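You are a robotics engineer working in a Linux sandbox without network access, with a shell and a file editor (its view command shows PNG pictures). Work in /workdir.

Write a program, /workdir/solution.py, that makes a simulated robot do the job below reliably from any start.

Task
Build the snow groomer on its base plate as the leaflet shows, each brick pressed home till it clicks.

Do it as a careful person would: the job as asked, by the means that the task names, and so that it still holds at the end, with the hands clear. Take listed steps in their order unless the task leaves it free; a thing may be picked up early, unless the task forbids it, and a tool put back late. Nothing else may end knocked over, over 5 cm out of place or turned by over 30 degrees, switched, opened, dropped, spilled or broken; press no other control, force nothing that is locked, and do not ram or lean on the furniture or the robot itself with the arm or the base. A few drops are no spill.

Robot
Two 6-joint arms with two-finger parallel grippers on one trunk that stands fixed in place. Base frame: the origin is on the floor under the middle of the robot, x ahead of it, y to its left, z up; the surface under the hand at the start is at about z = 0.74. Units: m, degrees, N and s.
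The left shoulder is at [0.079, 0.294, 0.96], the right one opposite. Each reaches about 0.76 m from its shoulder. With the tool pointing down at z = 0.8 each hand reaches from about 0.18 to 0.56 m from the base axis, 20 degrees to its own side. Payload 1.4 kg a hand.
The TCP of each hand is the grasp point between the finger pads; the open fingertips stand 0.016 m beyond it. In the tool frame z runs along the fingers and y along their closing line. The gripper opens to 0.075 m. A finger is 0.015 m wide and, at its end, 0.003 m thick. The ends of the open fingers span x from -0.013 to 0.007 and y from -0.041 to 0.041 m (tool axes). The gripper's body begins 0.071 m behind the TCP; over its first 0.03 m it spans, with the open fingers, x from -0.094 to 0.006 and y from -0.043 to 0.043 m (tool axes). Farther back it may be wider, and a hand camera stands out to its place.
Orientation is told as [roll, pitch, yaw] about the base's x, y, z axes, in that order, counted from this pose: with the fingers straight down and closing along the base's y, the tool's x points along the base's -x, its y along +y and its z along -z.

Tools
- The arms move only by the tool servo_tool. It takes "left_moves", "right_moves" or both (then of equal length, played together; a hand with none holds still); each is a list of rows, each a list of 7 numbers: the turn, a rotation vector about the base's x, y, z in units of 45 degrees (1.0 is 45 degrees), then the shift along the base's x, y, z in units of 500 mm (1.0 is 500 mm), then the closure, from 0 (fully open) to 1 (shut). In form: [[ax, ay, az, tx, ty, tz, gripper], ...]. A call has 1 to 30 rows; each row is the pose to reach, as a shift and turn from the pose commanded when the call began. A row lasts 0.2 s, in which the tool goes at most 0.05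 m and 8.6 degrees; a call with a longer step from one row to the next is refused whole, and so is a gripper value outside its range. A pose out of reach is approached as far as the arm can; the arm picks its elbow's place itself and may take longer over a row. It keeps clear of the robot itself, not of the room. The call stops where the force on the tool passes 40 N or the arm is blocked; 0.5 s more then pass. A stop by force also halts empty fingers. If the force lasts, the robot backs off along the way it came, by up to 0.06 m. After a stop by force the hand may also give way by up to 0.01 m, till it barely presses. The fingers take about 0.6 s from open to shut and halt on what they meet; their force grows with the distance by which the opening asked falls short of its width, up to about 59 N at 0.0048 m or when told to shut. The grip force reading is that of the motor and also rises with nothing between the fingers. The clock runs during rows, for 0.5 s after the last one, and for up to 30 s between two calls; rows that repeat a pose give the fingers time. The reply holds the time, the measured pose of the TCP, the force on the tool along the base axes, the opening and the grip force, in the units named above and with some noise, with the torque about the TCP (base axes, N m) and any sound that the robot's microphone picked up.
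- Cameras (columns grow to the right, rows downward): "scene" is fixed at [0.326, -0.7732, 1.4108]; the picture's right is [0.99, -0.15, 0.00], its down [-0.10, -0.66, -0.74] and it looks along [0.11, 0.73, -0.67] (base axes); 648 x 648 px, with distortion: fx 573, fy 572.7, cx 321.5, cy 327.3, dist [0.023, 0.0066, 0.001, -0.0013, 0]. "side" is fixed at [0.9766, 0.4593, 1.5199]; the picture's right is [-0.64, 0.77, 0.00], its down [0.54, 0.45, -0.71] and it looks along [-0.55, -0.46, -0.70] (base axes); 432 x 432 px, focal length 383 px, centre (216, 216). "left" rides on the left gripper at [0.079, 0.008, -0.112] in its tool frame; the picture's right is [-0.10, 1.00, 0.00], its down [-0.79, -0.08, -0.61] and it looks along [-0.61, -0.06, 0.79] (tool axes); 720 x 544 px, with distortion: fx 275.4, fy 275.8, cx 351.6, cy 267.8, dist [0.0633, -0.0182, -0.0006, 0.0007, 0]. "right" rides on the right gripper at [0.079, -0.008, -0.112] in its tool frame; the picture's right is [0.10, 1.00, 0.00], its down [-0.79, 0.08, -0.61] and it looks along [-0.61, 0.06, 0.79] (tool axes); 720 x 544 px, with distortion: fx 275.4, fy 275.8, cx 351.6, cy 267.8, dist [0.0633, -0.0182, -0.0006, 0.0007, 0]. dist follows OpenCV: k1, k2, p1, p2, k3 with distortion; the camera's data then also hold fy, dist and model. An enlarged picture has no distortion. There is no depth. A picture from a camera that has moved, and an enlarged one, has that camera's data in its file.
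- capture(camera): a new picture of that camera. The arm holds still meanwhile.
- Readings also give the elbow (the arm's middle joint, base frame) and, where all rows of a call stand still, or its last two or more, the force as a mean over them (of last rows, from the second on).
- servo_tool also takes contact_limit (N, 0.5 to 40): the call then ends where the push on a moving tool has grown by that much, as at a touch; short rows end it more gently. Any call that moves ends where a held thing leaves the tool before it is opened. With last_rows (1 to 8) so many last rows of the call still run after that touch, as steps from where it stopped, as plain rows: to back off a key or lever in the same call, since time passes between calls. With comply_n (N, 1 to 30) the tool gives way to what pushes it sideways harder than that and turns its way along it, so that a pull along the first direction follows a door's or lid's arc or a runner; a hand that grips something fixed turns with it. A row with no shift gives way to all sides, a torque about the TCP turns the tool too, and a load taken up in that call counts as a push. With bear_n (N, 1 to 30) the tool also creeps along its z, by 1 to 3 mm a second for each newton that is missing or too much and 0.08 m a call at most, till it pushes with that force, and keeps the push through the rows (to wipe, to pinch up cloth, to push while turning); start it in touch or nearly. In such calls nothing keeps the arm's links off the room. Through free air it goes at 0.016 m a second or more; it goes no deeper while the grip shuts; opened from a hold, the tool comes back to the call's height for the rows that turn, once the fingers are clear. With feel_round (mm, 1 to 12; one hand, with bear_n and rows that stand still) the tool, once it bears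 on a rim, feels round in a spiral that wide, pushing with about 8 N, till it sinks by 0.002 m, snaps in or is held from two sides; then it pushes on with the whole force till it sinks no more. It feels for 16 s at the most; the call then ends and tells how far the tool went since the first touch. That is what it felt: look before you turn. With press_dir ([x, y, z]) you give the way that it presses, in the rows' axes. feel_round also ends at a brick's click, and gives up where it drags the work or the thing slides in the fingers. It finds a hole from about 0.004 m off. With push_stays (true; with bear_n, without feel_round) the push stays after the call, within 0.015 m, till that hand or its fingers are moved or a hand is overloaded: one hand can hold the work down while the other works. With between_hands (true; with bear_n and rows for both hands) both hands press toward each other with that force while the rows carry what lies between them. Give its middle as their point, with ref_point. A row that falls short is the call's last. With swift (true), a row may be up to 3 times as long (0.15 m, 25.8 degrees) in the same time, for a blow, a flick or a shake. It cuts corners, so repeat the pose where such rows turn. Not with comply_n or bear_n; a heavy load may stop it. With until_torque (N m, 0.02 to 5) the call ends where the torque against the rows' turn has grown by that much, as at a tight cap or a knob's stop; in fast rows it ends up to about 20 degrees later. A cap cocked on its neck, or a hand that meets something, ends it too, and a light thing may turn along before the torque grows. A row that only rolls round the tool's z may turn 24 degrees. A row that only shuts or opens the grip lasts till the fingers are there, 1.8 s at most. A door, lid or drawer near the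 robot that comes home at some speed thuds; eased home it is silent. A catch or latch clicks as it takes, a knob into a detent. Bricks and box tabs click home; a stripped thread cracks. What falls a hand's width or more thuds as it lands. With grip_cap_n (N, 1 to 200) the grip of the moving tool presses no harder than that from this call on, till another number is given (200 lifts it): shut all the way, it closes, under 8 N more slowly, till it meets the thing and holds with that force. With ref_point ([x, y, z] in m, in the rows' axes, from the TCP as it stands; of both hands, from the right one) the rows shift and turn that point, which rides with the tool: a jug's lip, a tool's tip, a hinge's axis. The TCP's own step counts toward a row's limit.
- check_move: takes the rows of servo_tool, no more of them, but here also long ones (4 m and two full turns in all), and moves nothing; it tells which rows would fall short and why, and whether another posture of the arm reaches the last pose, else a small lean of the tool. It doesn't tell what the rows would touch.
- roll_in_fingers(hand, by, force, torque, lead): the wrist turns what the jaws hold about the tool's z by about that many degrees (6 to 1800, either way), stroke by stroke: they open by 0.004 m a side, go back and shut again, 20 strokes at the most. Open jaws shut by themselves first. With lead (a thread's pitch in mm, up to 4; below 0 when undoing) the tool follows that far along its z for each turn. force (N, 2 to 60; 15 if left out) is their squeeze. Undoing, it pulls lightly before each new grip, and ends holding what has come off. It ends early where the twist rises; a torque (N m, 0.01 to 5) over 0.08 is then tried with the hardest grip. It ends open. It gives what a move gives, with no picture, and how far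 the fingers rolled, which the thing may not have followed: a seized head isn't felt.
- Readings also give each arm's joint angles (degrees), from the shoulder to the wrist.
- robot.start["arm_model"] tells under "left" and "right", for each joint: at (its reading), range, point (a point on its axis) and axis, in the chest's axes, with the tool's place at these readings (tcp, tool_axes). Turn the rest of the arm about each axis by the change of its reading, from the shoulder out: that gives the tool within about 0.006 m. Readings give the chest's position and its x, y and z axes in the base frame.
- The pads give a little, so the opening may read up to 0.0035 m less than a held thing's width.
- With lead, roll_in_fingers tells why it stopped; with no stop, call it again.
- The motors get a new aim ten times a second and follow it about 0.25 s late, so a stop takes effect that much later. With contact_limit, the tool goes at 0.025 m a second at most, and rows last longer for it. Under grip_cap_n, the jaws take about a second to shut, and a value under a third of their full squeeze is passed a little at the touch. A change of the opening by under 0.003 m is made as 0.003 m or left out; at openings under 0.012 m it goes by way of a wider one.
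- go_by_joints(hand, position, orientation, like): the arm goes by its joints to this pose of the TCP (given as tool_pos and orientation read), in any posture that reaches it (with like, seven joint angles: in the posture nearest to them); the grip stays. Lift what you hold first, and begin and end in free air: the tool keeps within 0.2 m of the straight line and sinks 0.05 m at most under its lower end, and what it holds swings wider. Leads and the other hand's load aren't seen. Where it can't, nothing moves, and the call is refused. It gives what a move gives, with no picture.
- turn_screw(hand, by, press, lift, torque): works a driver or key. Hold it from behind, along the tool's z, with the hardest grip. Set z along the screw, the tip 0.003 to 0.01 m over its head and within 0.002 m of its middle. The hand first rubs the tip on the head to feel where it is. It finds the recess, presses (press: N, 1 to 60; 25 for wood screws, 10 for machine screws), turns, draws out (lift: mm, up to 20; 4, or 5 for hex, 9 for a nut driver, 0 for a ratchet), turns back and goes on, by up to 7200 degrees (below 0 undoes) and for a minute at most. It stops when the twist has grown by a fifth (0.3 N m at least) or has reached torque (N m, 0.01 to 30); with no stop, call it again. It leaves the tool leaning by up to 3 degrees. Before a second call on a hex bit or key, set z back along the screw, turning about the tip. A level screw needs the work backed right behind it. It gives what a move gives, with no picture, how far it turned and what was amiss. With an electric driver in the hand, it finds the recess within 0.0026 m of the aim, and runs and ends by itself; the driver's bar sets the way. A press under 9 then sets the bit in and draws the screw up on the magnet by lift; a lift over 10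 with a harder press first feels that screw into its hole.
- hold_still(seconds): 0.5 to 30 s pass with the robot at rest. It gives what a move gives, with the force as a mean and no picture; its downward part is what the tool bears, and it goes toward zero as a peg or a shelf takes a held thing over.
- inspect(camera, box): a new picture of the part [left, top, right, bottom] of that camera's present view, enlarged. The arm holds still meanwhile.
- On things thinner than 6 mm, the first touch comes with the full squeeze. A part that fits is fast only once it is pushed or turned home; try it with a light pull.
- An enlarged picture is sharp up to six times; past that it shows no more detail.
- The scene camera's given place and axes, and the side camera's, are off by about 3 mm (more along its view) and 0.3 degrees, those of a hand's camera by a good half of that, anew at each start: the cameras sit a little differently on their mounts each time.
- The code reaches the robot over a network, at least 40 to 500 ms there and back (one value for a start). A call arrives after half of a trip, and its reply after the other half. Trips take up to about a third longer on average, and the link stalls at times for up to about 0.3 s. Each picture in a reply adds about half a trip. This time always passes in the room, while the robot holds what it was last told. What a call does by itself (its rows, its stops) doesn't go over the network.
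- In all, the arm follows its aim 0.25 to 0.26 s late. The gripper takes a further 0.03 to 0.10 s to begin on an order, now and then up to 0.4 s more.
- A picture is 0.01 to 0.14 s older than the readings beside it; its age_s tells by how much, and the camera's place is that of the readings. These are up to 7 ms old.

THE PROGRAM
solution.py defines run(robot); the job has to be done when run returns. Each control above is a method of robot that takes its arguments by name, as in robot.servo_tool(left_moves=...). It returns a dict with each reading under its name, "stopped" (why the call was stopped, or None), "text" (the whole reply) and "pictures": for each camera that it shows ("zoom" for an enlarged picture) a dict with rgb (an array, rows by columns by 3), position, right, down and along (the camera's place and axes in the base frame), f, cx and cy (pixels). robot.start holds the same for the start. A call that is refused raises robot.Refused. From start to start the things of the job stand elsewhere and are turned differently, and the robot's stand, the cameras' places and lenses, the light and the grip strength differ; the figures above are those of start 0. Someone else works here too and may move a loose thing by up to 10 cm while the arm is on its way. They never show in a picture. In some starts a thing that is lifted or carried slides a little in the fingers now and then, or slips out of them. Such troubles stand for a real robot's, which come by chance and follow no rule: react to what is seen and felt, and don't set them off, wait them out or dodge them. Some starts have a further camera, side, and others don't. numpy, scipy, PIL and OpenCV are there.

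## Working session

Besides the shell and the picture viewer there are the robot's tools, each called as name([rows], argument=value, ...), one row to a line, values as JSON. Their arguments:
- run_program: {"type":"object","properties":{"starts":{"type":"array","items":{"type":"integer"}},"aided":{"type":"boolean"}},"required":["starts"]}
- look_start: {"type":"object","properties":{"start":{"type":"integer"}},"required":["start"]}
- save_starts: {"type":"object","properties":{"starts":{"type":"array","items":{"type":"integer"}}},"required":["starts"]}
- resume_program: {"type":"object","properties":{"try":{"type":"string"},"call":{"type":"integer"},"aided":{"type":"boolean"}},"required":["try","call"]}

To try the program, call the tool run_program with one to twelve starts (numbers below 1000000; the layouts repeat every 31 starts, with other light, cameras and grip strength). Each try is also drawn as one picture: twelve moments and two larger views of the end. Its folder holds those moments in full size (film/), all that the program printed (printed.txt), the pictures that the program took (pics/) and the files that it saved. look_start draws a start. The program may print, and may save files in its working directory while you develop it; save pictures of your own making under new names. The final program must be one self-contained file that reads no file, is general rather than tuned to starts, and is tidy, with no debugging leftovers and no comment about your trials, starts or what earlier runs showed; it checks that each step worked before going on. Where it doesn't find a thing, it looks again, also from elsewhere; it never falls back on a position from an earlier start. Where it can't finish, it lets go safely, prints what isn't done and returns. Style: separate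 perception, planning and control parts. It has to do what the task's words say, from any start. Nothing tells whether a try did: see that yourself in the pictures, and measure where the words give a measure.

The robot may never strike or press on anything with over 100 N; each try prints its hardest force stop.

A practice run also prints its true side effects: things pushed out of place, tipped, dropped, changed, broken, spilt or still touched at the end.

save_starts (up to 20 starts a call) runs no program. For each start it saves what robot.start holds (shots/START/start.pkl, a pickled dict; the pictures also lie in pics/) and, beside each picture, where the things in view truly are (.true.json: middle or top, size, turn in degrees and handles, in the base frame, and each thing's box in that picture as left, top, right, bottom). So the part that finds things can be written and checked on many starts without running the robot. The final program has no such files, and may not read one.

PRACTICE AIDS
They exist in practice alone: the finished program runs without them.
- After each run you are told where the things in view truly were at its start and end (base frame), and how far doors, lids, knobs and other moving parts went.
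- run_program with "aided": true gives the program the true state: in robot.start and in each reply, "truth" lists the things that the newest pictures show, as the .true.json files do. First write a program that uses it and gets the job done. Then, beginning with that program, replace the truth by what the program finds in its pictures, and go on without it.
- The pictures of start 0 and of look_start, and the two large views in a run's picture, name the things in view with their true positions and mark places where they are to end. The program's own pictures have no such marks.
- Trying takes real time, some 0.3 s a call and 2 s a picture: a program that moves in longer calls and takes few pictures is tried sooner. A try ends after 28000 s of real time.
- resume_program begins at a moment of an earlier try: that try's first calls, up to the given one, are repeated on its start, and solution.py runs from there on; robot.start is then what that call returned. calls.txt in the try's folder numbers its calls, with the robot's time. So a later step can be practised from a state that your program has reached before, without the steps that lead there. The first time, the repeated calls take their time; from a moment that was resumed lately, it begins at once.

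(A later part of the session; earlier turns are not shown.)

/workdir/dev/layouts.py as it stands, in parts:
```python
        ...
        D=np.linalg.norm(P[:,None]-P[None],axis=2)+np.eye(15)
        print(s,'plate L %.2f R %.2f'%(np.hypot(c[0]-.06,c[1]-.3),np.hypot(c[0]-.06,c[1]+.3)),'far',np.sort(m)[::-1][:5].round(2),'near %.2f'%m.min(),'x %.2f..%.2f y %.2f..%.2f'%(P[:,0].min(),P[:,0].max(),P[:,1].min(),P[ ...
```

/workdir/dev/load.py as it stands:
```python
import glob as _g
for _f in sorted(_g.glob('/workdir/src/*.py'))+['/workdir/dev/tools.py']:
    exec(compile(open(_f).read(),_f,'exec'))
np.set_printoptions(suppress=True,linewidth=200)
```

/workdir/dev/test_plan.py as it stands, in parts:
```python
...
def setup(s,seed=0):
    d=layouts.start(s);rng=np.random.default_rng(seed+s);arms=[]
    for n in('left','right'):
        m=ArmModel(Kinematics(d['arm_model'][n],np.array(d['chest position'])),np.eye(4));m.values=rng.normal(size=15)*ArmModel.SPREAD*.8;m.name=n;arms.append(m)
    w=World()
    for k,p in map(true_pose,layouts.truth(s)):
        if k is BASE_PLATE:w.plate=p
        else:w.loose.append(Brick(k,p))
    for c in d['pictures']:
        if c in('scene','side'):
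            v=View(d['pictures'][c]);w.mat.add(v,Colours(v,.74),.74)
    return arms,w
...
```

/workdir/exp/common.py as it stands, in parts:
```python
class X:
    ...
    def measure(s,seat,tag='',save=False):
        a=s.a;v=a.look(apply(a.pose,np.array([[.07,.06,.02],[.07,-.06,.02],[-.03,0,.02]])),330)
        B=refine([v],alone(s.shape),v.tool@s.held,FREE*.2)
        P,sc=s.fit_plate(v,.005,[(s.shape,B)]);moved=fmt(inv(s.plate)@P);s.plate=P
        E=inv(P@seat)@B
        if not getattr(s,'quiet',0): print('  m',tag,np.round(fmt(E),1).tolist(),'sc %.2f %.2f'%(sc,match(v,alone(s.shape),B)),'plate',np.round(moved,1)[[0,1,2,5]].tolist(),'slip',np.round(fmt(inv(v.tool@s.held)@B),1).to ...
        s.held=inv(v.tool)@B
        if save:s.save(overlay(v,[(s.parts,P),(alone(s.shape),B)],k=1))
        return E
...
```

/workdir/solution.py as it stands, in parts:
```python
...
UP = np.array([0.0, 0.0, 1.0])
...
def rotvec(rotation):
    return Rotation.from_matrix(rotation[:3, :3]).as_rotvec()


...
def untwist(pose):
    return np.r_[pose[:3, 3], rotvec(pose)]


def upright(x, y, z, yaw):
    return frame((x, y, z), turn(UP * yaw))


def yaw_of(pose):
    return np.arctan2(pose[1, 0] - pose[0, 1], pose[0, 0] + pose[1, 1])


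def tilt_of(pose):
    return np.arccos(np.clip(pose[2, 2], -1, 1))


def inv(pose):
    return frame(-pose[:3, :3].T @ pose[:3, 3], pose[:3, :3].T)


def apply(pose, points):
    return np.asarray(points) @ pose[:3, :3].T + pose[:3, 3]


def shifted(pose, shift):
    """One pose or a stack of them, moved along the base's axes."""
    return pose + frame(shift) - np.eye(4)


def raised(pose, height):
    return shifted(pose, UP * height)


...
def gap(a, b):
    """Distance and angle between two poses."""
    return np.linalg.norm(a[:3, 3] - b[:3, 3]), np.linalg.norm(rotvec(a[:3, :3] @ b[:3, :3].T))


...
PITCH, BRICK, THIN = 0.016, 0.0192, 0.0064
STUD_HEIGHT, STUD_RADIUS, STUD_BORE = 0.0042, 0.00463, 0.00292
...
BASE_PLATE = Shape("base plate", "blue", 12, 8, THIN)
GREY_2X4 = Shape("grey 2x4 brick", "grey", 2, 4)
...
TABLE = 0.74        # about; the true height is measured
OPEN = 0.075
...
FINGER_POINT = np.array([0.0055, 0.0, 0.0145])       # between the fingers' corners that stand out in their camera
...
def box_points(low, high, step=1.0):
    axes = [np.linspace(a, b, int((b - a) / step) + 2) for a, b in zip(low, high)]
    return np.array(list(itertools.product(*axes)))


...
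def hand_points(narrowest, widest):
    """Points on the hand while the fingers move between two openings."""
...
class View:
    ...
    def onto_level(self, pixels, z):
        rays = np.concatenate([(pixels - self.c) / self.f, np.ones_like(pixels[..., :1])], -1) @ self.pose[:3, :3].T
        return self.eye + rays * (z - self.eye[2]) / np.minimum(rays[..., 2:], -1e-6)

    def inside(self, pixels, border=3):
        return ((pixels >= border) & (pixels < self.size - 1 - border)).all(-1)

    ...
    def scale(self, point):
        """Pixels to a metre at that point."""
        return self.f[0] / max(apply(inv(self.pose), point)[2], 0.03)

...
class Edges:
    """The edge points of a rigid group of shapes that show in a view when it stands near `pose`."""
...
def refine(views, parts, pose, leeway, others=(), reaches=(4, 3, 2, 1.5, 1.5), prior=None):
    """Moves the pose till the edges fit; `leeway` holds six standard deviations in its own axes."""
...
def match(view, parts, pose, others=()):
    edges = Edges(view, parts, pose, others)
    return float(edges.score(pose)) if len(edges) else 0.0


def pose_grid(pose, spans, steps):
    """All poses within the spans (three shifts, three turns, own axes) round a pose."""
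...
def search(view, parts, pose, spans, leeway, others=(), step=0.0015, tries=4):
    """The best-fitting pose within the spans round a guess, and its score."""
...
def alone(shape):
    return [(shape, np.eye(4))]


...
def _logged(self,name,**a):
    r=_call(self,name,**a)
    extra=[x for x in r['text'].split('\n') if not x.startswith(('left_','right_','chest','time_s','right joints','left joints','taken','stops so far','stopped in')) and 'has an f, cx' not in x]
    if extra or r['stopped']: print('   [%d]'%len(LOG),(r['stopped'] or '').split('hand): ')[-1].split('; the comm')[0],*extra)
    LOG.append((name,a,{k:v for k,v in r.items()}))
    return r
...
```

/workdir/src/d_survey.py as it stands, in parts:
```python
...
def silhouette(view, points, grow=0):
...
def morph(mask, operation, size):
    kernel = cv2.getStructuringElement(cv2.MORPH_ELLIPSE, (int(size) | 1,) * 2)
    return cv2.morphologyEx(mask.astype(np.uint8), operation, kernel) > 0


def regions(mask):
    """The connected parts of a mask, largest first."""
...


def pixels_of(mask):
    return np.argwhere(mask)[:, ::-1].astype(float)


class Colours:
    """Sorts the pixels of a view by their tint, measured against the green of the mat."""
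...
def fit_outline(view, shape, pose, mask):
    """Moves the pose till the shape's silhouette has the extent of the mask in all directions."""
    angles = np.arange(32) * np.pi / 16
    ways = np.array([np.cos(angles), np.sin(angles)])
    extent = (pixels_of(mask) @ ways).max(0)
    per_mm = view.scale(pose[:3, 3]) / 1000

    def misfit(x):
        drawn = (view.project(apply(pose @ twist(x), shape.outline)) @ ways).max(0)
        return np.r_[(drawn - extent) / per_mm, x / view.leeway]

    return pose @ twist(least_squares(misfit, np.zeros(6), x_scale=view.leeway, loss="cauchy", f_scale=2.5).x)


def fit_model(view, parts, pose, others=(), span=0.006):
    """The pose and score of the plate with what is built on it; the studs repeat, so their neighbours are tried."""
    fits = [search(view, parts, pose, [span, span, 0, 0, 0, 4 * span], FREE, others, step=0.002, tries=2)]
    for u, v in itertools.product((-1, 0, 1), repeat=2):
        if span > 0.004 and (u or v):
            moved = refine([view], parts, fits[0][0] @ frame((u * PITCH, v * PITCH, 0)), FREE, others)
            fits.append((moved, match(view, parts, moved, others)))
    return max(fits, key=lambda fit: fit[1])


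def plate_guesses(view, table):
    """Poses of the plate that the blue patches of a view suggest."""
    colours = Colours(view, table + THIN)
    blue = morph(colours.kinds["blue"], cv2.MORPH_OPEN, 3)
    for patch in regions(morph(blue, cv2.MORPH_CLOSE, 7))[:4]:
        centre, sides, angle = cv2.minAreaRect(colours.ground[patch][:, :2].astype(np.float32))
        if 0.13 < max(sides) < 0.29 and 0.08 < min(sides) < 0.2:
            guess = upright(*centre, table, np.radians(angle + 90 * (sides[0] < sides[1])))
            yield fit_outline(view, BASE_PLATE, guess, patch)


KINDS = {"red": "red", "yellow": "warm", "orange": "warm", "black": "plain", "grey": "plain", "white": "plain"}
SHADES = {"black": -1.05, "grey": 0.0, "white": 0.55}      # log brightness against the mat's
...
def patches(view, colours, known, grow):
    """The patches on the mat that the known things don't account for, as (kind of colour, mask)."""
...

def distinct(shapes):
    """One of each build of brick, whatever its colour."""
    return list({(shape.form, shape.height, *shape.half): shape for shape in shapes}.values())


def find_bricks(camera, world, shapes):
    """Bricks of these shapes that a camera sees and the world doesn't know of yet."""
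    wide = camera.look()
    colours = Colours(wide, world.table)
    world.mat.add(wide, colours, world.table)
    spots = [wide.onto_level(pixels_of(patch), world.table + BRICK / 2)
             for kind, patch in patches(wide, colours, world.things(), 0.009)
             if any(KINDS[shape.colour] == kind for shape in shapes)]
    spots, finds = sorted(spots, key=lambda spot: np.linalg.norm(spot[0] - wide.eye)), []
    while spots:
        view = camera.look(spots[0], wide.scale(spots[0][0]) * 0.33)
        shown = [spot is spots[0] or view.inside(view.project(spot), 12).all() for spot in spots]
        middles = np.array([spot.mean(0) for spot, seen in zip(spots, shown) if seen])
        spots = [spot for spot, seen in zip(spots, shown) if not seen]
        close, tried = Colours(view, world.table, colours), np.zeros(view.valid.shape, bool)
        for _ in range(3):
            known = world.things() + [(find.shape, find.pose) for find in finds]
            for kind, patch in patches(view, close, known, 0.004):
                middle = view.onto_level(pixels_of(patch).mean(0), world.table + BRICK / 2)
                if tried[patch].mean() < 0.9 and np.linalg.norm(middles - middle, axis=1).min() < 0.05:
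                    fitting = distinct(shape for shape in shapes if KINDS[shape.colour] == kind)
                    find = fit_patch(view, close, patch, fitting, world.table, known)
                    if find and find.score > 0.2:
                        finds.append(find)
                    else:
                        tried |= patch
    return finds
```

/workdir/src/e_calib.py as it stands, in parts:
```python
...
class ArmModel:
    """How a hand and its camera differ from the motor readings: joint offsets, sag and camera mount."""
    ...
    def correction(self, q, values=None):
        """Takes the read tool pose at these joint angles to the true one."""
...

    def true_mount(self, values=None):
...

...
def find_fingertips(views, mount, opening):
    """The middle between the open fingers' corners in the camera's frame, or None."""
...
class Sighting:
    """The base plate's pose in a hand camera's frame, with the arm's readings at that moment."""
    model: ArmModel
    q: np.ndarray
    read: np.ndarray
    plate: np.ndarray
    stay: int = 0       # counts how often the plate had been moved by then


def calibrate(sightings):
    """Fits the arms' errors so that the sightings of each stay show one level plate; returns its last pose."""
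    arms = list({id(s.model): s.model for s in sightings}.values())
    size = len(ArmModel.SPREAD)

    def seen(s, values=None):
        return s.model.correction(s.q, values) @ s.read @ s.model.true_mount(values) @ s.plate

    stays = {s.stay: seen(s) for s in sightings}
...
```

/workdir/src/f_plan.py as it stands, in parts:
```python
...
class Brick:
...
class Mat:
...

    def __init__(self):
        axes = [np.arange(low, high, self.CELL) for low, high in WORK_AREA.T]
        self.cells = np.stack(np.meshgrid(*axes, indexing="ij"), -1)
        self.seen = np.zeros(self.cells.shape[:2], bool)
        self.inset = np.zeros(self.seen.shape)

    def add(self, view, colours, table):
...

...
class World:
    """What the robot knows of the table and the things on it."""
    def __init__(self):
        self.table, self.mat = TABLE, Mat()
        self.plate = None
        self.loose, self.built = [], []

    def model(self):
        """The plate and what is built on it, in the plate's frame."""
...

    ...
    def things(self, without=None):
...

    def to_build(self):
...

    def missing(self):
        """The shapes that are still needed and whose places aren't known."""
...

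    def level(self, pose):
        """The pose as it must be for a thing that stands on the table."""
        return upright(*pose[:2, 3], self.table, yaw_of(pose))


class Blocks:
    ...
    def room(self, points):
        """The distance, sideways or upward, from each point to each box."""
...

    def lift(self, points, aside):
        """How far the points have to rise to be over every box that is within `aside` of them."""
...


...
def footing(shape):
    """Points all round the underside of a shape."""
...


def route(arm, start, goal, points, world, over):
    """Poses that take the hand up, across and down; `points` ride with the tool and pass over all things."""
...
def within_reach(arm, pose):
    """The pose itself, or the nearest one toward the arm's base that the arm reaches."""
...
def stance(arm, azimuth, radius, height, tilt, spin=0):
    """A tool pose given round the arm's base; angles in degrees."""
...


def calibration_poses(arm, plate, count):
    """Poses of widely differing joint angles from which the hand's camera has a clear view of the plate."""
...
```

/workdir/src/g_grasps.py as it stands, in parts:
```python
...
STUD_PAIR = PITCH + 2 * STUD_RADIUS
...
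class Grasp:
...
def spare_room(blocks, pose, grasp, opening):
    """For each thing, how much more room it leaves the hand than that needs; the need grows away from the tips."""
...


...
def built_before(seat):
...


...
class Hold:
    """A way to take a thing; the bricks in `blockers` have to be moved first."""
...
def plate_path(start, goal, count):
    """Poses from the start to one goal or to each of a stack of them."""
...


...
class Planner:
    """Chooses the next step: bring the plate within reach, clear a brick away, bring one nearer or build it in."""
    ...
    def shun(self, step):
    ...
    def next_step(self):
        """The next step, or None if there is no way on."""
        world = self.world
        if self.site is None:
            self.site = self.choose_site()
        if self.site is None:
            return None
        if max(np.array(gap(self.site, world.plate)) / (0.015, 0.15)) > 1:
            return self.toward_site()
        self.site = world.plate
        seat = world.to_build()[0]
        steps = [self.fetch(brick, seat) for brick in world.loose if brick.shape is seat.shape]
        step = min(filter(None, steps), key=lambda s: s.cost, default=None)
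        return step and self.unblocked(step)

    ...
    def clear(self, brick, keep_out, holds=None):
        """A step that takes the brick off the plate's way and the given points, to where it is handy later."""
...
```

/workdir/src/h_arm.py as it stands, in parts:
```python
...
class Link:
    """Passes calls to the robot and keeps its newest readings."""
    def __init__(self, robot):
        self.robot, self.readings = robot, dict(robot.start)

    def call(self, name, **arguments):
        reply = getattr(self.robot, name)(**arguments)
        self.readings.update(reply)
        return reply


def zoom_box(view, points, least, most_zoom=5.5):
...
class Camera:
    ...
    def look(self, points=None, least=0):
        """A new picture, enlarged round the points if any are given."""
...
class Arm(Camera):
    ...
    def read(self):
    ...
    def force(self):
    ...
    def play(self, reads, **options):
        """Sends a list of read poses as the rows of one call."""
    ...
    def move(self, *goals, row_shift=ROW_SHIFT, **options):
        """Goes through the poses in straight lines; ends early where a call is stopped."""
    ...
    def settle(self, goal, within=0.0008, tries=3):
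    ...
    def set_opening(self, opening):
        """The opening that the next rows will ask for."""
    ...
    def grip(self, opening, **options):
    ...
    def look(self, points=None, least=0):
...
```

View /workdir/view/a.png

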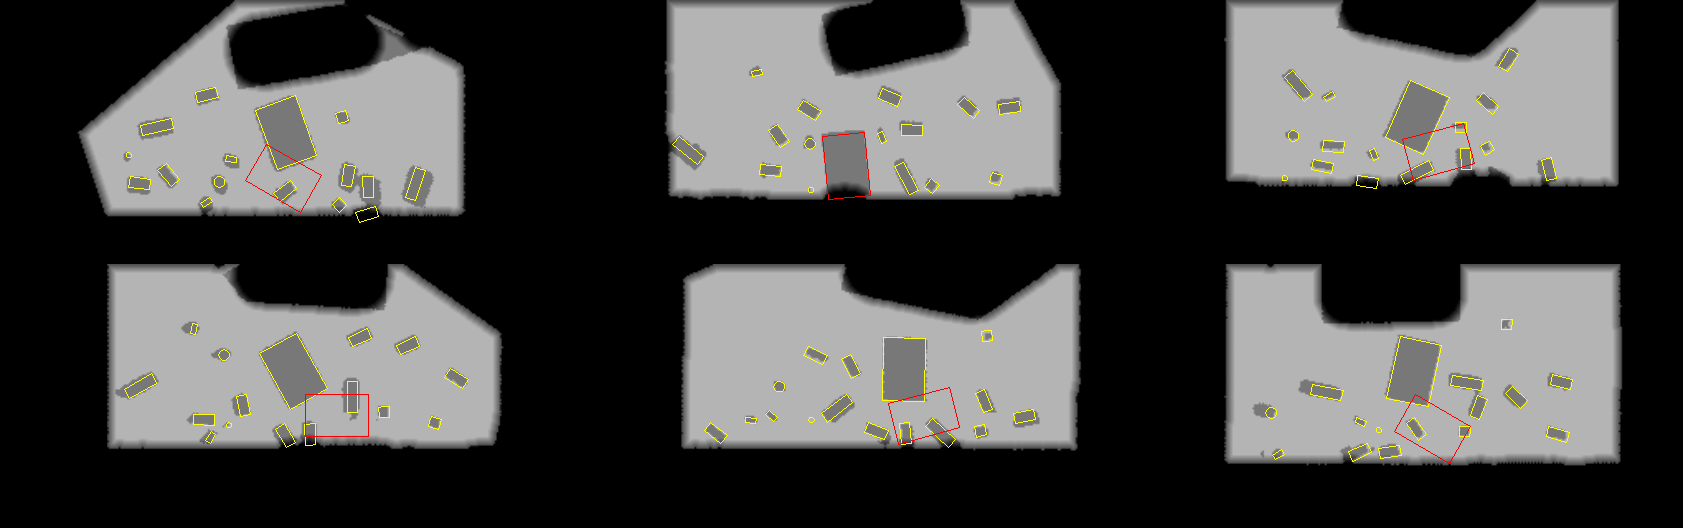

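```bash
cd /workdir; python3 dev/test_plan.py 2 3 4 5 6 7 8 9 10 11 12 13 14 15 16 17 18 20 21 22 25 26 27 28 30 | cut -c1-220
```

```text
2 t 4/8 n 26 site r 0.42 moved 0.14 -9 r0 r0 DRAGr20s l10 [R0] r30 [R0] [R10] r0 [R0] [R10] l10 [R0] [R0] l0 [R0] [R0] l10 [R0S] [R0] [R0] r0 [R0] [R0] l30 [R0]
3 t 2/5 n 21 site r 0.42 moved 0.00 0 [L0] r30 [R0] [R0] [R0] [L20] r30 [R0] [R0] [R0] r30 [R0] l45k [R0S] l0 [R0] [R10] [R20] [R0] l0 [R0]
4 t 2/5 n 24 site r 0.44 moved 0.14 -17 r0 DRAGr10s l30 [R0] [R0] [R-10] r35 [R0] [R0] [R0] [R20] r55 [R0] r30 [R0] l20 [R0S] l10 [R0] [R0] [R0] l0 [R0] [R0]
5 t 2/5 n 21 site r 0.47 moved 0.00 0 [L20] [R0] [R0] r50 [R0] [R10] r35 [R0] [R0] l30 [R0] [R10] l0 [R10S] l0 [R0] [R0] r30 [R0] [R20] [R0]
6 t 2/5 n 25 site r 0.44 moved 0.03 39 l0 DRAGr0s [L0] [R0] [R0] r50 [R0] [R0] r40 [R0] l20 [R0] l50 [R0] [R0] l20 r30s [R0S] r35 [R0] [R10] r55 [R0] [R0] [R0]
7 t 1/5 n 26 site r 0.46 moved 0.17 -84 r0 r20 DRAGr35s [L20] r40 [R0] [R0] [R10] r30 [R0] r35 [R0] [R0] l0 [R-10] [R10] l0 r30 [R10S] [R10] [R0] [R20] l30 [R0] l0 [R0]
8 t 2/7 n 27 site r 0.42 moved 0.19 10 r0 r30 DRAGr30s l30 [R0] l0 [R0] [R0] r20 [R0] [R0] [R0] l0 [R0] l30 [R0] r30 [R0] l20 [R0S] [R0] [R0] [R20] l0 [R0] l0 [R0]
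9 t 2/6 n 23 site r 0.46 moved 0.09 7 r0 DRAGr0s l20 [R0] [R10] [R0] [R10] [R0] l10 [R0] l0 [R0] l0 [R0] [R0] l0 [R0S] [R0] [R0] [R0] l0 [R0] [R20]
10 t 2/6 n 25 site r 0.43 moved 0.06 -5 DRAGl0s [L0] r0 [L0] r-10 [L0] r20 [L0] [L-10] r10 [L0] [L0] [L0] r0 [L0] l55 [L0S] r0 [L0] r0 [L0] r0 [L0] [L0] [L0]
11 t 2/4 n 20 site r 0.48 moved 0.00 0 [L0] r20 [L10] r0 [L0] r35 [L0] [L0] [R10] [L10] l30 [L0] [L10] [R0S] l35 [L0] [R20] [R20] [L-10] [L0]
12 t 2/5 n 20 site r 0.44 moved 0.07 -61 DRAGr10s l0 [R0] [R0] [R0] [R0] [R0] [R10] [R-10] l0 [R0] [R0] l0 [R0S] l0 [R0] [R0] [R0] [R-10] [R0]
13 t 2/5 n 23 site r 0.45 moved 0.10 12 r0 r0 DRAGr20s l35 [L0] r35 [R0] [R0] [R0] [L10] r30 [R0] [R0] l0 [R0] [R0] l45s [L10S] [L20] [R0] [R10] [L10] [L20]
14 t 2/6 n 23 site r 0.49 moved 0.00 0 l0 r30 [R0] [R-10] [R-10] [R10] r40 [R0] l30 [L20] l10 [R-10] [L10] [L30] r40s [R10S] [R20] [R10] [R0] l0 [R-10] l0 [R10]
15 t 2/5 n 21 site r 0.45 moved 0.05 -76 r10 DRAGr0s [R0] [R0] [R0] [R0] [R0] l0 [R0] [R0] l0 [R0] [R0] l0 [R0S] l20 [R0] [R10] [R0] [R0] [R0]
16 t 2/5 n 24 site r 0.41 moved 0.10 -54 r0 DRAGr-10s l20 [R0] [R0] r30 [R0] r40 [R0] [R0] [R20] [R0] [R10] [R0] l30 [R0S] l35 [R0] [R0] r10 [R0] [R0] l0 [R0]
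17 t 2/5 n 24 site r 0.44 moved 0.17 89 DRAGr20s l30 [L10] r10 [R30] l35 [L0] r0 [R20] [L0] [R10] l30 [L0] l30 [L0] [R30] l45k [L0S] [L20] [R20] r0 [L0] [L10] [L0]
18 t 2/4 n 20 site r 0.47 moved 0.04 -57 r0 DRAGr10s l30 [L0] [R0] [R0] r40 [R0] [L10] [R10] [R0] [L20] [L10] r45k [R10S] [L0] [R0] [R0] [L20] [L-10]
20 t 2/5 n 19 site r 0.44 moved 0.09 0 r0 DRAGr10s [L0] [R0] [R0] [R20] [R0] r30 [R0] [L0] l30 [R0] [R0] [L-10S] [L0] [R0] [R0] [L0] [L0]
21 t 2/5 n 22 site r 0.45 moved 0.14 2 DRAGl30s [L20] [R10] r10 [L0] [R10] l45 [L0] r40 [R20] [L0] [L0] [L0] l50k [L0S] [L10] r30 [L0] r0 [L10] [L10] [L0]
22 t 2/6 n 21 site r 0.43 moved 0.05 -1 DRAGr0s l20 [R0] [R20] [R-10] r20 [R0] [R0] [R10] l0 [R0] [L20] [R0] l0 [R0S] [R0] [R0] [R20] [R20] l0 [R0]
25 t 2/6 n 22 site r 0.42 moved 0.11 -27 r0 DRAGr10s [L0] [R10] [R10] r30 [R0] [R0] [L20] [R0] l0 [R0] [R0] r40 [R0S] [R0] [R0] [R10] l30 [R0] l0 [R0]
26 t 2/5 n 22 site r 0.44 moved 0.00 0 r40 [R10] r10 [R0] [R0] r10 [R0] [R20] r40 [R0] [L10] [R-10] [R0] l55 r35 [R0S] [R20] [R20] [R10] [R10] l35 [R0]
27 t 2/7 n 28 site r 0.44 moved 0.20 4 r0 r0 r0 DRAGr30s l0 r30 [R0] r40 [R0] [R0] [R0] [R20] r50k [R0] [R10] l0 [R0] [R0] l30 [R0S] l20 [R0] [R0] [R0] l0 [R0] l0 [R0]
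28 t 2/5 n 23 site r 0.45 moved 0.15 17 r0 l0 r0 DRAGr30s l35 [L0] [R0] [R0] [R0] [R0] [L30] [R0] l0 [R0] [L20] l40 [L10S] [L20] r40 [R0] [R0] [L10] [L20]
30 t 2/6 n 25 site r 0.45 moved 0.08 -73 DRAGr10s l0 [R0] [R0] [R0] [R0] [R0] [R10] l10 [R0] l0 [R0] l20 [R0] r-20 [R0S] l30 [R0] r35 [R0] [R20] l0 [R0] l0 [R0]
```

```bash
cd /workdir
python3 - <<'E'
p='src/d_survey.py';s=open(p).read()
s=s.replace("    extent = (pixels_of(mask) @ ways).max(0)\n","    extent = (pixels_of(mask) @ ways).max(0) - 0.6      # blur spreads a patch\n")
s=s.replace('''def plate_guesses(view, table):
    """Poses of the plate that the blue patches of a view suggest."""
    colours = Colours(view, table + THIN)
    blue = morph(colours.kinds["blue"], cv2.MORPH_OPEN, 3)
    for patch in regions(morph(blue, cv2.MORPH_CLOSE, 7))[:4]:
        centre, sides, angle = cv2.minAreaRect(colours.ground[patch][:, :2].astype(np.float32))
        if 0.13 < max(sides) < 0.29 and 0.08 < min(sides) < 0.2:
            guess = upright(*centre, table, np.radians(angle + 90 * (sides[0] < sides[1])))
            yield fit_outline(view, BASE_PLATE, guess, patch)
''','''def plate_guesses(view, colours, table, bridge):
    """Poses of the plate that the blue patches of a view suggest; gaps of `bridge` pixels don't part a patch."""
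    blue = morph(colours.kinds["blue"], cv2.MORPH_OPEN, 3)
    for patch in regions(morph(blue, cv2.MORPH_CLOSE, bridge))[:4]:
        ground = view.onto_level(pixels_of(patch), table + THIN)
        centre, sides, angle = cv2.minAreaRect(ground[:, :2].astype(np.float32))
        if 0.13 < max(sides) < 0.29 and 0.08 < min(sides) < 0.2:
            guess = upright(*centre, table, np.radians(angle + 90 * (sides[0] < sides[1])))
            yield fit_outline(view, BASE_PLATE, guess, patch)


def find_plate(camera, wide, world):
    """The pose of the plate that a wide view shows and the enlarged view that it was fitted in, or None."""
    colours, bridge = Colours(wide, world.table), 25 if world.built else 7
    for guess in plate_guesses(wide, colours, world.table, bridge):
        view = camera.look(apply(guess, BASE_PLATE.corners * 1.25), 160)
        close = plate_guesses(view, Colours(view, world.table, colours), world.table, bridge * view.f[0] / wide.f[0])
        guess = next(close, guess)
        ends = guess @ BASE_PLATE.turns
        if not world.built:
            ends = [min(ends, key=lambda end: 0 if world.plate is None else gap(end, world.plate)[1])]
        pose, score = max((fit_model(view, world.model(), end) for end in ends), key=lambda fit: fit[1])
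        if score > 0.6:
            return pose, view
''')
s=s.replace('''def find_bricks(camera, world, shapes):
    """Bricks of these shapes that a camera sees and the world doesn't know of yet."""
    wide = camera.look()
    colours = Colours(wide, world.table)
    world.mat.add(wide, colours, world.table)
    spots = [wide.onto_level(pixels_of(patch), world.table + BRICK / 2)
             for kind, patch in patches(wide, colours, world.things(), 0.009)
             if any(KINDS[shape.colour] == kind for shape in shapes)]
    spots, finds = sorted(spots, key=lambda spot: np.linalg.norm(spot[0] - wide.eye)), []
''','''def is_gone(view, colours, shape, pose):
    """Whether a view shows bare mat where the brick should be."""
    mask = silhouette(view, apply(pose, shape.corners))
    return mask.sum() > 20 and colours.mat[mask].mean() > 0.8


def find_bricks(camera, wide, colours, world, wanted):
    """The missing bricks that show in a wide view at places that are `wanted`; each is looked at closely."""
    shapes = world.missing()
    spots = [wide.onto_level(pixels_of(patch), world.table + BRICK / 2)
             for kind, patch in patches(wide, colours, world.things(), 0.009)
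             if any(KINDS[shape.colour] == kind for shape in shapes) and wide.inside(pixels_of(patch), 2).all()]
    spots = sorted((spot for spot in spots if wanted(spot.mean(0))), key=lambda spot: np.linalg.norm(spot[0] - wide.eye))
    finds = []
''')
s=s.replace("if find and find.score > 0.2:","if find and find.score > 0.5:")
s+='''

NEARBY = np.array([0.01, 0.01, 0.004, 0.015, 0.015, 0.2])
IN_FINGERS = np.array([0.002, 0.002, 0.002, 0.02, 0.02, 0.02])


def fit_near(view, shape, pose, span, others):
    """The pose and score of a brick that is thought to lie within `span` of this pose."""
    whirl = 0 if len(shape.studs) == 1 else min(0.2, 15 * span)
    return search(view, alone(shape), pose, [span, span, 0, 0, 0, whirl], NEARBY, others)


def fit_held(view, shape, held, sure):
    """The pose in the tool's frame and the score of a brick in the fingers; `sure` is the score that it last had."""
    pose = refine([view], alone(shape), view.tool @ held, IN_FINGERS)
    fits = [(pose, match(view, alone(shape), pose))]
    edges = Edges(view, alone(shape), pose)
    if fits[0][1] < sure - 0.08 and len(edges) > 10:
        grid = pose_grid(view.tool, [0.01, 0.003, 0.01, 0, 0.35, 0], [0.0015, 0.0015, 0.0015, 1, 0.07, 1]) @ held
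        for index in np.argsort(-edges.score(grid, 0.0008 * view.scale(pose[:3, 3]), most=200))[:12:3]:
            pose = refine([view], alone(shape), grid[index], 2 * IN_FINGERS, reaches=(7, 5, 3, 2, 1.5, 1.5))
            fits.append((pose, match(view, alone(shape), pose)))
    pose, score = max(fits, key=lambda fit: fit[1])
    return inv(view.tool) @ pose, score
'''
open(p,'w').write(s)

p='src/e_calib.py';s=open(p).read()
i=s.index("    stay: int = 0")
s=s[:i]+'''
    def seen(self, values=None):
        return self.model.correction(self.q, values) @ self.read @ self.model.true_mount(values) @ self.plate


def calibrate(sightings):
    """Fits the arms' errors so that all sightings show one level plate, and returns its pose."""
    arms = list(dict.fromkeys(s.model for s in sightings))

    def unpack(x):
        return upright(*x[:4]), dict(zip(arms, x[4:].reshape(len(arms), -1)))

    def misfit(x):
        plate, values = unpack(x)
        terms = [v / ArmModel.SPREAD for v in values.values()] + [[(plate[2, 3] - TABLE) / 0.01]]
        for s in sightings:
            shift = 0.0007 + 0.002 * np.linalg.norm(s.plate[:3, 3])
            terms.append(untwist(inv(plate) @ s.seen(values[s.model])) / np.r_[[shift] * 3, [0.004] * 3])
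            terms.append((s.model.correction(s.q, values[s.model]) @ s.read - s.read)[:3, 3] / 0.02)
        for arm in arms:
            if arm.tips is not None:
                terms.append((apply(arm.true_mount(values[arm]), arm.tips) - FINGER_POINT) / 0.0002)
        return np.concatenate(terms)

    guess = sightings[0].seen()
    start = np.concatenate([[*guess[:2, 3], TABLE, yaw_of(guess)]] + [arm.values for arm in arms])
    plate, values = unpack(least_squares(misfit, start, x_scale=0.003, loss="soft_l1", f_scale=2.0, max_nfev=25).x)
    for arm in arms:
        arm.values = values[arm]
    return plate
'''
open(p,'w').write(s)

p='src/h_arm.py';s=open(p).read()
s=s.replace('''        self.robot, self.readings = robot, dict(robot.start)
''','''        self.robot, self.readings = robot, dict(robot.start)
        self.clicks = 0
''')
s=s.replace('''        self.readings.update(reply)
        return reply
''','''        self.readings.update(reply)
        self.clicks += any("heard" in line and "click" in line for line in reply["text"].splitlines())
        return reply
''')
open(p,'w').write(s)
E
cat > src/i_work.py <<'E'


# ======================================================================================
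# Control: taking, setting down and pressing home
# ======================================================================================

DOWN = [0.0, 0.0, -1.0]


class Mishap(Exception):
    """A step went wrong; what the world no longer knows has been struck from it."""


@dataclass
class Load:
    brick: Brick
    grasp: Grasp
    held: np.ndarray        # the brick's pose in the tool's frame
    score: float = 1.0


class Hand(Arm):
    """An arm with its skills. Each looks before it acts, checks the outcome and raises Mishap if that is wrong."""

    def __init__(self, link, name, world):
        super().__init__(link, name)
        self.world, self.load, self.parked = world, None, False

    # ---- getting about

    def checked(self, reply):
        if self.load and ("left the tool" in reply["text"] or self.opening < self.load.grasp.width - 0.006):
            brick, self.load = self.load.brick, None
            raise Mishap(f"the {brick.shape} slipped out of the {self}")
        return reply

    def go(self, goal, over=0.012):
        """Goes up, across and down to the goal, clear of all known things."""
        points = hand_points(0.03, OPEN)
        if self.load:
            points = np.r_[points, apply(self.load.held, footing(self.load.brick.shape))]
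        self.parked = False
        poses = route(self.model, self.pose, goal, points, self.world, over)
        if self.checked(self.move(*poses, row_shift=0.026 if self.load else self.ROW_SHIFT))["stopped"]:
            raise Mishap(f"the {self} was stopped on its way")

    def park(self):
        if not self.parked:
            self.go(stance(self.model, 25 * np.sign(self.model.base[1]), 0.24, 0.26, 15), 0.04)
            self.parked = True

    def rise(self, height):
        return self.checked(self.move(within_reach(self.model, raised(self.pose, height)), row_shift=0.015))

    def lower(self, goal, limit):
        """Goes to the goal unless it touches something first; tells whether it did touch."""
        return bool(self.checked(self.move(goal, row_shift=0.005, contact_limit=limit))["stopped"])

    # ---- taking

    def close_on(self, target, grasp):
        """Comes down from over the target pose and shuts the fingers there."""
        if self.lower(raised(target, 0.007 * grasp.touch), 8) and (self.pose - target)[2, 3] > 0.003 + 0.007 * grasp.touch:
            self.rise(0.03)
            raise Mishap(f"the {self} touched something on its way down")
        if grasp.touch:
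            self.settle(raised(target, 0.007), 0.0006)
            if not self.lower(raised(target, -0.006), 3) or (self.pose - target)[2, 3] > 0.003:
                self.rise(0.03)
                raise Mishap(f"the {self} didn't come down on the face that it aimed at")
        self.grip(0)
        if not -0.0042 < self.opening - grasp.width < 0.002:
            width = self.opening
            self.grip(grasp.opening)
            self.rise(0.035)
            raise Mishap(f"the {self} shut at {width * 1000:.0f} mm instead of {grasp.width * 1000:.0f} mm")

    def aim(self, pose, grasp, locate, over):
        """Hovers over a thing till a look confirms where it is; returns its pose as this hand sees it."""
        self.set_opening(grasp.opening)
        self.go(raised(pose @ grasp.approach, over + 0.008))
        for span in (0.016, 0.005, 0.004):
            pose = locate(pose, span)
            hover = raised(pose @ grasp.approach, over)
            if span < 0.01 and np.linalg.norm((hover - self.pose)[:2, 3]) < 0.003:
                break
            self.move(hover)
        return pose

    def pick(self, brick, grasp):
        world, shape = self.world, brick.shape

        def locate(pose, span):
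            view = self.look(apply(pose, shape.outline * (1 + (span + 0.004) / shape.half.min() * np.r_[1, 1, 0])), 150)
            pose, score = fit_near(view, shape, pose, span, world.things(brick))
            if score < 0.5:
                world.loose.remove(brick)
                raise Mishap(f"the {shape} isn't where it was")
            brick.pose = world.level(pose)
            return pose

        pose = self.aim(brick.pose, grasp, locate, 0.016 if grasp.width == STUD_PAIR else 0.028)
        self.close_on(pose @ grasp.approach, grasp)
        held = inv(self.pose) @ pose @ grasp.approach @ inv(grasp.pose)
        held[1, 3] = inv(grasp.pose)[1, 3]
        world.loose.remove(brick)
        self.load = Load(brick, grasp, held)
        self.rise(0.03)
        self.look_at_load()

    def look_at_load(self, more=np.zeros((0, 3))):
        """Measures how the brick sits in the fingers, in a view that also shows the further points."""
        load = self.load
        view = self.look(np.r_[apply(self.pose @ load.held, load.brick.shape.outline * 1.3), more], 150)
        held, score = fit_held(view, load.brick.shape, load.held, load.score)
        if score < 0.4:
            raise Mishap(f"the {load.brick.shape} doesn't show in the {self} as it should")
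        load.held, load.score = held, score
        return view

    # ---- setting down

    def let_go(self, opening):
        self.load = None
        self.grip(opening)
        self.rise(0.04)

    def put(self, goal):
        load = self.load
        self.go(raised(goal, 0.034) @ inv(load.held))
        self.look_at_load()
        if self.lower(raised(goal, 0.012) @ inv(load.held), 8) or (
                self.lower(raised(goal, -0.012) @ inv(load.held), 4) and (self.pose @ load.held - goal)[2, 3] > 0.009):
            self.rise(0.03)
            raise Mishap(f"something is in the way of the {load.brick.shape}")
        load.brick.pose = self.world.level(self.pose @ load.held)
        self.world.loose.append(load.brick)
        self.let_go(load.grasp.opening)

    def locate_plate(self, pose, span, view=None, others=()):
        world = self.world
        view = view or self.look(apply(pose, BASE_PLATE.corners), 300)
        pose, score = fit_model(view, world.model(), pose, [*others, *world.bricks()], span)
        if score < 0.55:
            world.plate_lost = True
            raise Mishap("the base plate isn't where it was")
        world.plate = world.level(pose)
        return pose

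    def drag(self, grasp, goal):
        """Slides the plate over the mat by two rows of its studs."""
        world = self.world
        pose = self.aim(world.plate, grasp, lambda pose, span: self.locate_plate(pose, 0.6 * span), 0.016)
        self.close_on(pose @ grasp.pose, grasp)
        held, slack = inv(self.pose) @ pose, inv(world.plate) @ pose
        reply = self.move(*(plate_path(world.plate, goal, 9)[1:] @ slack @ inv(held)), row_shift=0.012)
        world.plate = world.level(self.pose @ held)
        self.grip(grasp.opening)
        self.rise(0.05)
        self.locate_plate(world.plate, 0.008)
        if reply["stopped"]:
            raise Mishap("the base plate didn't slide all the way")


class Insertion:
    """Brings the brick in a hand over its place, lines it up by sight and presses it till it clicks."""

    HOVER = STUD_HEIGHT + 0.003

    def __init__(self, hand, seat, place):
        self.hand, self.world, self.seat, self.place = hand, hand.world, seat, place
        self.load, self.plate = hand.load, hand.world.plate
        self.clicks = hand.link.clicks

    @property
    def clicked(self):
        return self.hand.link.clicks > self.clicks

    def tool_for(self, shift):
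        """The tool's pose with the brick shifted so from its place, in the plate's axes."""
        return self.plate @ shifted(self.place, shift) @ inv(self.load.held)

    def measure(self, span=0.0):
        """Looks at brick and plate in one picture; returns the brick's pose from its place."""
        around = (self.place[:2, 3] + box_points((-0.045, -0.045), (0.045, 0.045))).clip(-BASE_PLATE.half, BASE_PLATE.half)
        view = self.hand.look_at_load(apply(self.plate, np.c_[around, [THIN] * len(around)]))
        brick = view.tool @ self.load.held
        self.plate = self.hand.locate_plate(self.plate, span or 0.003, view, [(self.seat.shape, brick)])
        return inv(self.plate @ self.place) @ brick

    def offset(self, error):
        """How far, sideways, the worst corner of the brick is from where it belongs."""
        sockets = self.seat.shape.studs * [1, 1, 0]
        return np.linalg.norm((apply(error, sockets) - sockets)[:, :2], axis=1).max()

    def way_in(self):
        """The shift at which the brick is over its neighbours and clear of their walls."""
        blocks, foot = built_before(self.seat), apply(raised(self.place, self.HOVER), footing(self.seat.shape))
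        asides = sorted(box_points((-0.002, -0.002), (0.002, 0.002), 0.0019), key=np.linalg.norm)
        aside = max(asides, key=lambda a: min(blocks.room(foot + np.r_[a, 0]).min().round(4), 0.002))
        return np.r_[aside, self.HOVER + max(blocks.lift(foot, 0.012), 0) + 0.007]

    def step_to(self, shift):
        """Moves the brick to that shift from its place; an error of turn that is too small to matter is left."""
        hand, goal = self.hand, self.tool_for(shift)
        if gap(goal, hand.pose)[1] < np.radians(0.4):
            goal = shifted(hand.pose, ((goal - hand.pose) @ self.load.held)[:3, 3])
        return hand.checked(hand.move(goal, row_shift=0.006))

    def approach(self):
        hand, shift = self.hand, self.way_in()
        hand.go(self.tool_for(shift + UP * 0.008))
        self.measure(0.009)
        self.step_to(shift)
        self.measure()
        if spare_room(built_before(self.seat), self.place @ inv(self.load.held), self.load.grasp,
                      self.load.grasp.release).min() < -0.0015:
            raise Mishap(f"the {self.seat.shape} sits in the fingers so that they would meet the model")
        if hand.lower(self.tool_for(np.r_[shift[:2], self.HOVER]), 8):
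            hand.rise(shift[2] + 0.01)
            raise Mishap(f"the {self.seat.shape} touched something on its way in")

    def line_up(self, error):
        for _ in range(5):
            if self.offset(error) < 0.0004 and tilt_of(error) < np.radians(1) and error[2, 3] > STUD_HEIGHT + 0.0005:
                break
            self.step_to(UP * self.HOVER)
            error = self.measure()

    def bear(self, force, rows=10, **options):
        hand = self.hand
        if not self.clicked:
            hand.checked(hand.play([hand.read] * rows, bear_n=force, press_dir=DOWN, **options))

    def ease(self):
        """Takes the push off."""
        hand = self.hand
        hand.play([raised(hand.read, max(0, hand.force[2]) / 1500)])

    def engage(self):
        """Gets the brick's sockets onto the studs; tells whether it has sunk."""
        error = self.measure()
        for attempt in range(6):
            self.line_up(error)
            self.bear(12, 15)
            error = self.measure()
            if error[2, 3] > 0.002 and attempt >= 3:
                self.bear(20, 5, feel_round=2)
                self.bear(20)
                error = self.measure()
            if self.clicked or error[2, 3] < 0.002:
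                return True
            self.ease()
            self.hand.rise(0.003)
            error = self.measure()
        return False

    def press(self):
        hand = self.hand
        self.bear(30)
        if not self.clicked:
            hand.checked(hand.play([raised(hand.read, -0.001 * k) for k in range(1, 16)]))

    def run(self):
        hand, grasp = self.hand, self.load.grasp
        self.approach()
        if not self.engage():
            hand.rise(0.04)
            raise Mishap(f"the {self.seat.shape} doesn't go onto its studs")
        self.press()
        self.ease()
        wide = spare_room(built_before(self.seat), self.place @ inv(self.load.held), grasp, grasp.opening).min() > 0
        hand.let_go(grasp.opening if wide else grasp.release)
        self.world.built.append(self.seat)
        if not self.clicked:
            print(f"the {self.seat.shape} didn't click")
E
cat > src/j_job.py <<'E'


# ======================================================================================
# The job
# ======================================================================================

class Job:
    def __init__(self, robot):
        link = Link(robot)
        self.world = World()
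        self.hands = [Hand(link, name, self.world) for name in ("right", "left")]
        self.fixed = [Camera(link, name) for name in ("scene", "side") if name in robot.start["pictures"]]
        self.planner = Planner([hand.model for hand in self.hands], self.world)
        self.active = self.hands[0]

    def use(self, hand):
        """Gives the table to one hand, or to none."""
        for other in self.hands:
            if other is not hand:
                other.park()
        self.active = hand or self.active
        return hand

    def calibrate(self):
        """Each hand looks at the plate from several postures, which tells where it truly is for given readings."""
        world, sightings = self.world, []

        def sight(hand, pose, wides):
            hand.go(pose, 0.06)
            wides.append(hand.look())
            found = find_plate(hand, wides[-1], world)
            if found:
                plate, view = found
                sightings.append(Sighting(hand.model, view.q, view.read, inv(view.pose) @ plate))
                world.plate = calibrate(sightings)
                world.table = world.plate[2, 3]
            return found

        for hand in self.hands:
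            self.use(hand)
            wides, inward = [], -np.sign(hand.model.base[1])
            if not any(sight(hand, stance(hand.model, inward * azimuth, radius, 0.3, 25), wides)
                       for azimuth, radius in ((0, 0.22), (20, 0.3), (35, 0.36), (-15, 0.36))):
                raise Mishap(f"the {hand} finds no base plate")
            for pose in calibration_poses(hand.model, world.plate, 5):
                sight(hand, pose, wides)
            hand.model.tips = find_fingertips(wides, hand.model.mount, hand.opening)
            world.plate = calibrate(sightings)
            hand.model.leeway = np.array([0.03, 0.03, 0.01, 0.02, 0.02, 0.2])
            self.look_round(hand, stance(hand.model, 0, 0.22, 0.32, 22), own_side=True)

    def look_round(self, camera, pose=None, own_side=False):
        """Brings the world up to date with what one camera sees."""
        world = self.world
        self.use(None if pose is None else camera)
        if pose is not None:
            camera.go(pose, 0.04)
        wide = camera.look()
        colours = Colours(wide, world.table)
        world.mat.add(wide, colours, world.table)
        if world.plate_lost:
            found = find_plate(camera, wide, world)
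            if not found:
                return
            world.plate, world.plate_lost, self.planner.site = world.level(found[0]), False, None
        world.loose[:] = [brick for brick in world.loose if not is_gone(wide, colours, brick.shape, brick.pose)]
        finds = find_bricks(camera, wide, colours, world, lambda spot: not own_side or spot[1] * camera.model.base[1] > -0.005)
        world.add(finds)

    def take_stock(self):
        """Looks from one place after another till the plate and all bricks that are still needed are found."""
        hands = sorted(self.hands, key=lambda hand: hand is not self.active)
        places = [(hand, stance(hand.model, 0, 0.22, 0.32, 22)) for hand in hands] + [(camera, None) for camera in self.fixed]
        places += [(hand, stance(hand.model, -np.sign(hand.model.base[1]) * azimuth, radius, height, tilt))
                   for radius, height, tilt in ((0.38, 0.24, 35), (0.24, 0.18, 5), (0.48, 0.16, 40))
                   for hand in hands for azimuth in (25, -5, -30)]
        for camera, pose in places:
            self.look_round(camera, pose)
            if not self.world.plate_lost and not self.world.missing():
                return

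    def hand_of(self, step):
        return self.use(next(hand for hand in self.hands if hand.model is step.hold.arm))

    def carry_out(self, step):
        hand = self.hand_of(step)
        if step.brick is None:
            hand.drag(step.hold.grasp, step.goal)
            return
        hand.pick(step.brick, step.hold.grasp)
        if step.seat:
            Insertion(hand, step.seat, step.goal).run()
        else:
            hand.put(step.goal)

    def set_aside(self, hand):
        load = hand.load
        grasp = Grasp(inv(load.held), inv(load.held), load.grasp.width, load.grasp.opening, 0, np.inf, load.grasp.touch)
        load.brick.pose = self.world.level(hand.pose @ load.held)
        step = self.planner.clear(load.brick, np.zeros((0, 3)), [Hold(0, hand.model, grasp)])
        hand.put(step.goal)

    def build(self):
        world, doubt = self.world, False
        for _ in range(90):
            step = None
            if not world.to_build():
                return
            try:
                if self.active.load:
                    self.set_aside(self.active)
                if doubt or world.plate_lost or world.to_build()[0].shape in world.missing():
                    self.take_stock()
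                doubt, step = False, self.planner.next_step()
                if step is None:
                    print("no way on")
                    return
                self.carry_out(step)
            except Mishap as mishap:
                print(mishap)
                doubt = True
                if step:
                    self.planner.shun(step)

    def run(self):
        self.calibrate()
        if self.world.missing():
            self.take_stock()
        self.build()
        self.use(None)
        for seat in self.world.to_build():
            print(f"not done: step {seat.step}, the {seat.shape}")


def run(robot):
    Job(robot).run()
E
python3 - <<'E'
p='/workdir/src/f_plan.py';s=open(p).read()
s=s.replace('''        self.plate = None
''','''        self.plate, self.plate_lost = None, False
''')
s=s.replace('''    def level(self, pose):''','''    def add(self, finds):
        """Takes in the finds that stand for missing bricks, best first, and names those of one build by their shades."""
        for find in sorted(finds, key=lambda find: -find.score):
            fitting = [shape for shape in self.missing() if alike(shape, find.shape)]
            if fitting and all(gap(brick.pose, find.pose)[0] > 0.014 for brick in self.loose):
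                self.loose.append(Brick(fitting[0], self.level(find.pose), [find.shade]))
        bricks = [brick for brick in self.loose if alike(brick.shape, GREY_2X4)]
        shapes = [seat.shape for seat in self.to_build() if alike(seat.shape, GREY_2X4)]
        if bricks:
            misfit = np.subtract.outer([np.median(b.shades) for b in bricks], [SHADES[s.colour] for s in shapes]) ** 2
            for i, j in zip(*linear_sum_assignment(misfit)):
                bricks[i].shape = shapes[j]

    def level(self, pose):''')
open(p,'w').write(s)
p='/workdir/src/d_survey.py';s=open(p).read()
s=s.replace('''def distinct(shapes):
    """One of each build of brick, whatever its colour."""
    return list({(shape.form, shape.height, *shape.half): shape for shape in shapes}.values())
''','''def build_of(shape):
    return (KINDS[shape.colour], shape.form, shape.height, *shape.half)


def alike(a, b):
    """Whether two shapes differ in nothing but their shade."""
    return build_of(a) == build_of(b)
''')
s=s.replace("fitting = distinct(shape for shape in shapes if KINDS[shape.colour] == kind)","fitting = {build_of(shape): shape for shape in shapes if KINDS[shape.colour] == kind}.values()")
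open(p,'w').write(s)
E
cat > dev/trace.py <<'E'


# ---- dev-only tracing (appended to the solution in practice builds)
import pickle, time, traceback
TRACE = open('trace.txt', 'w') if __name__ != 'offline' else None
LOG = []
def say(*a):
    print('[%d]' % (len(LOG) - 1), *a, file=TRACE, flush=True)
def fmt(T, n=1): return ' '.join('%.*f' % (n, x) for x in np.r_[T[:3, 3] * 1e3, np.degrees(rotvec(T))])
def tilt_name(g): return '%d/%d%s%s' % (round(np.degrees(np.arcsin(np.clip(-g.pose[2, 0], -1, 1)))), round(g.width * 1e3), 't' * g.touch, 'k' * (not np.allclose(g.pose, g.approach)))
def wrap_method(cls, name, before=None, after=None):
    old = getattr(cls, name) if cls else globals()[name]
    def new(*a, **k):
        if before: before(*a, **k)
        r = old(*a, **k)
        if after: after(r, *a, **k)
        return r
    if cls: setattr(cls, name, new)
    else: globals()[name] = new
def _strip(r): return {k: ({c: {x: y for x, y in p.items() if x != 'rgb'} for c, p in v.items()} if k == 'pictures' else v) for k, v in r.items()}
def _logged(r, self, name, **a):
    LOG.append((name, a, _strip(r)))
    extra = [x[:110] for x in r['text'].split('\n') if not x.startswith(('left_', 'right_', 'chest', 'time_s', 'right joints', 'left joints', 'taken', 'stops so far', 'stopped in')) and 'has an f, cx' not in x]
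    if extra or r['stopped']: say('      ~', {k: v for k, v in a.items() if 'moves' not in k and k != 'press_dir'}, (r['stopped'] or '').split('hand): ')[-1].split('; the comm')[0].replace('the force on the tool changed by as much as was asked', 'contact'), *extra)
wrap_method(Link, '__init__', after=lambda r, self, robot: LOG.append(('start', {}, _strip(robot.start))))
wrap_method(Link, 'call', after=_logged)
wrap_method(Job, 'carry_out', before=lambda self, s: say('STEP', 'drag' if s.brick is None else ('BUILD ' if s.seat else 'relay ') + s.brick.shape.name, [h.name for h in self.hands if h.model is s.hold.arm][0], tilt_name(s.hold.grasp), 'cost %.1f' % s.cost, 'from', np.round((s.brick.pose if s.brick else self.world.plate)[:2, 3], 3), 'to', np.round(s.goal[:2, 3], 3), 't=%.0f' % self.hands[0].link.readings['time_s']))
wrap_method(None, 'fit_near', after=lambda r, view, shape, pose, span, others: say('   near %.2f' % r[1], fmt(inv(pose) @ r[0])))
wrap_method(None, 'fit_held', after=lambda r, view, shape, held, sure: (gap(held, r[0])[0] > .0007 or gap(held, r[0])[1] > .015 or r[1] < .55) and say('   held %.2f' % r[1], fmt(inv(held) @ r[0])))
_sc = [0]
wrap_method(None, 'fit_model', after=lambda r, view, parts, pose, others=(), span=.006: (_sc.__setitem__(0, r[1]), (span > .004 or r[1] < .6) and say('   model %.2f' % r[1], fmt(inv(pose) @ r[0]))))
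wrap_method(Insertion, 'measure', after=lambda r, self, span=0: say('   E', fmt(r), '| off %.2f' % (1e3 * self.offset(r)), 'sc %.2f %.2f' % (self.load.score, _sc[0]), 'F', *self.hand.force))
wrap_method(Insertion, 'bear', after=lambda r, self, force, rows=10, **k: say('   bear', force, k, 'F', *self.hand.force, 'CLICK' * self.clicked))
wrap_method(Hand, 'close_on', after=lambda r, self, target, grasp: say('   shut %.1f' % (self.opening * 1e3), fmt(inv(target) @ self.pose)))
wrap_method(World, 'add', after=lambda r, self, finds: say('   found', ', '.join('%s %.2f/%.1f' % (f.shape.name.replace(' brick', ''), f.score, f.shade) for f in finds), '| missing', len(self.missing())))
wrap_method(Job, 'calibrate', after=lambda r, self: [say('CAL', h.name, np.degrees(h.model.values[:9]).round(1).tolist(), (h.model.values[9:] * 1e3).round(1).tolist(), 'tips', h.model.tips is not None, 'table %.4f' % self.world.table) for h in self.hands])
wrap_method(Mishap, '__init__', before=lambda self, *a: say('MISHAP', *a))
_run = run
def run(robot):
    t = time.process_time()
    try:
        _run(robot)
    except Exception:
        say(traceback.format_exc()); raise
    finally:
        say('END cpu %.0f' % (time.process_time() - t))
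        pickle.dump(LOG, open('log.pkl', 'wb'))
E
dev/build.sh dev/trace.py && python3 -m pyflakes solution.py 2>/dev/null | head
```

```text
(no output)
```

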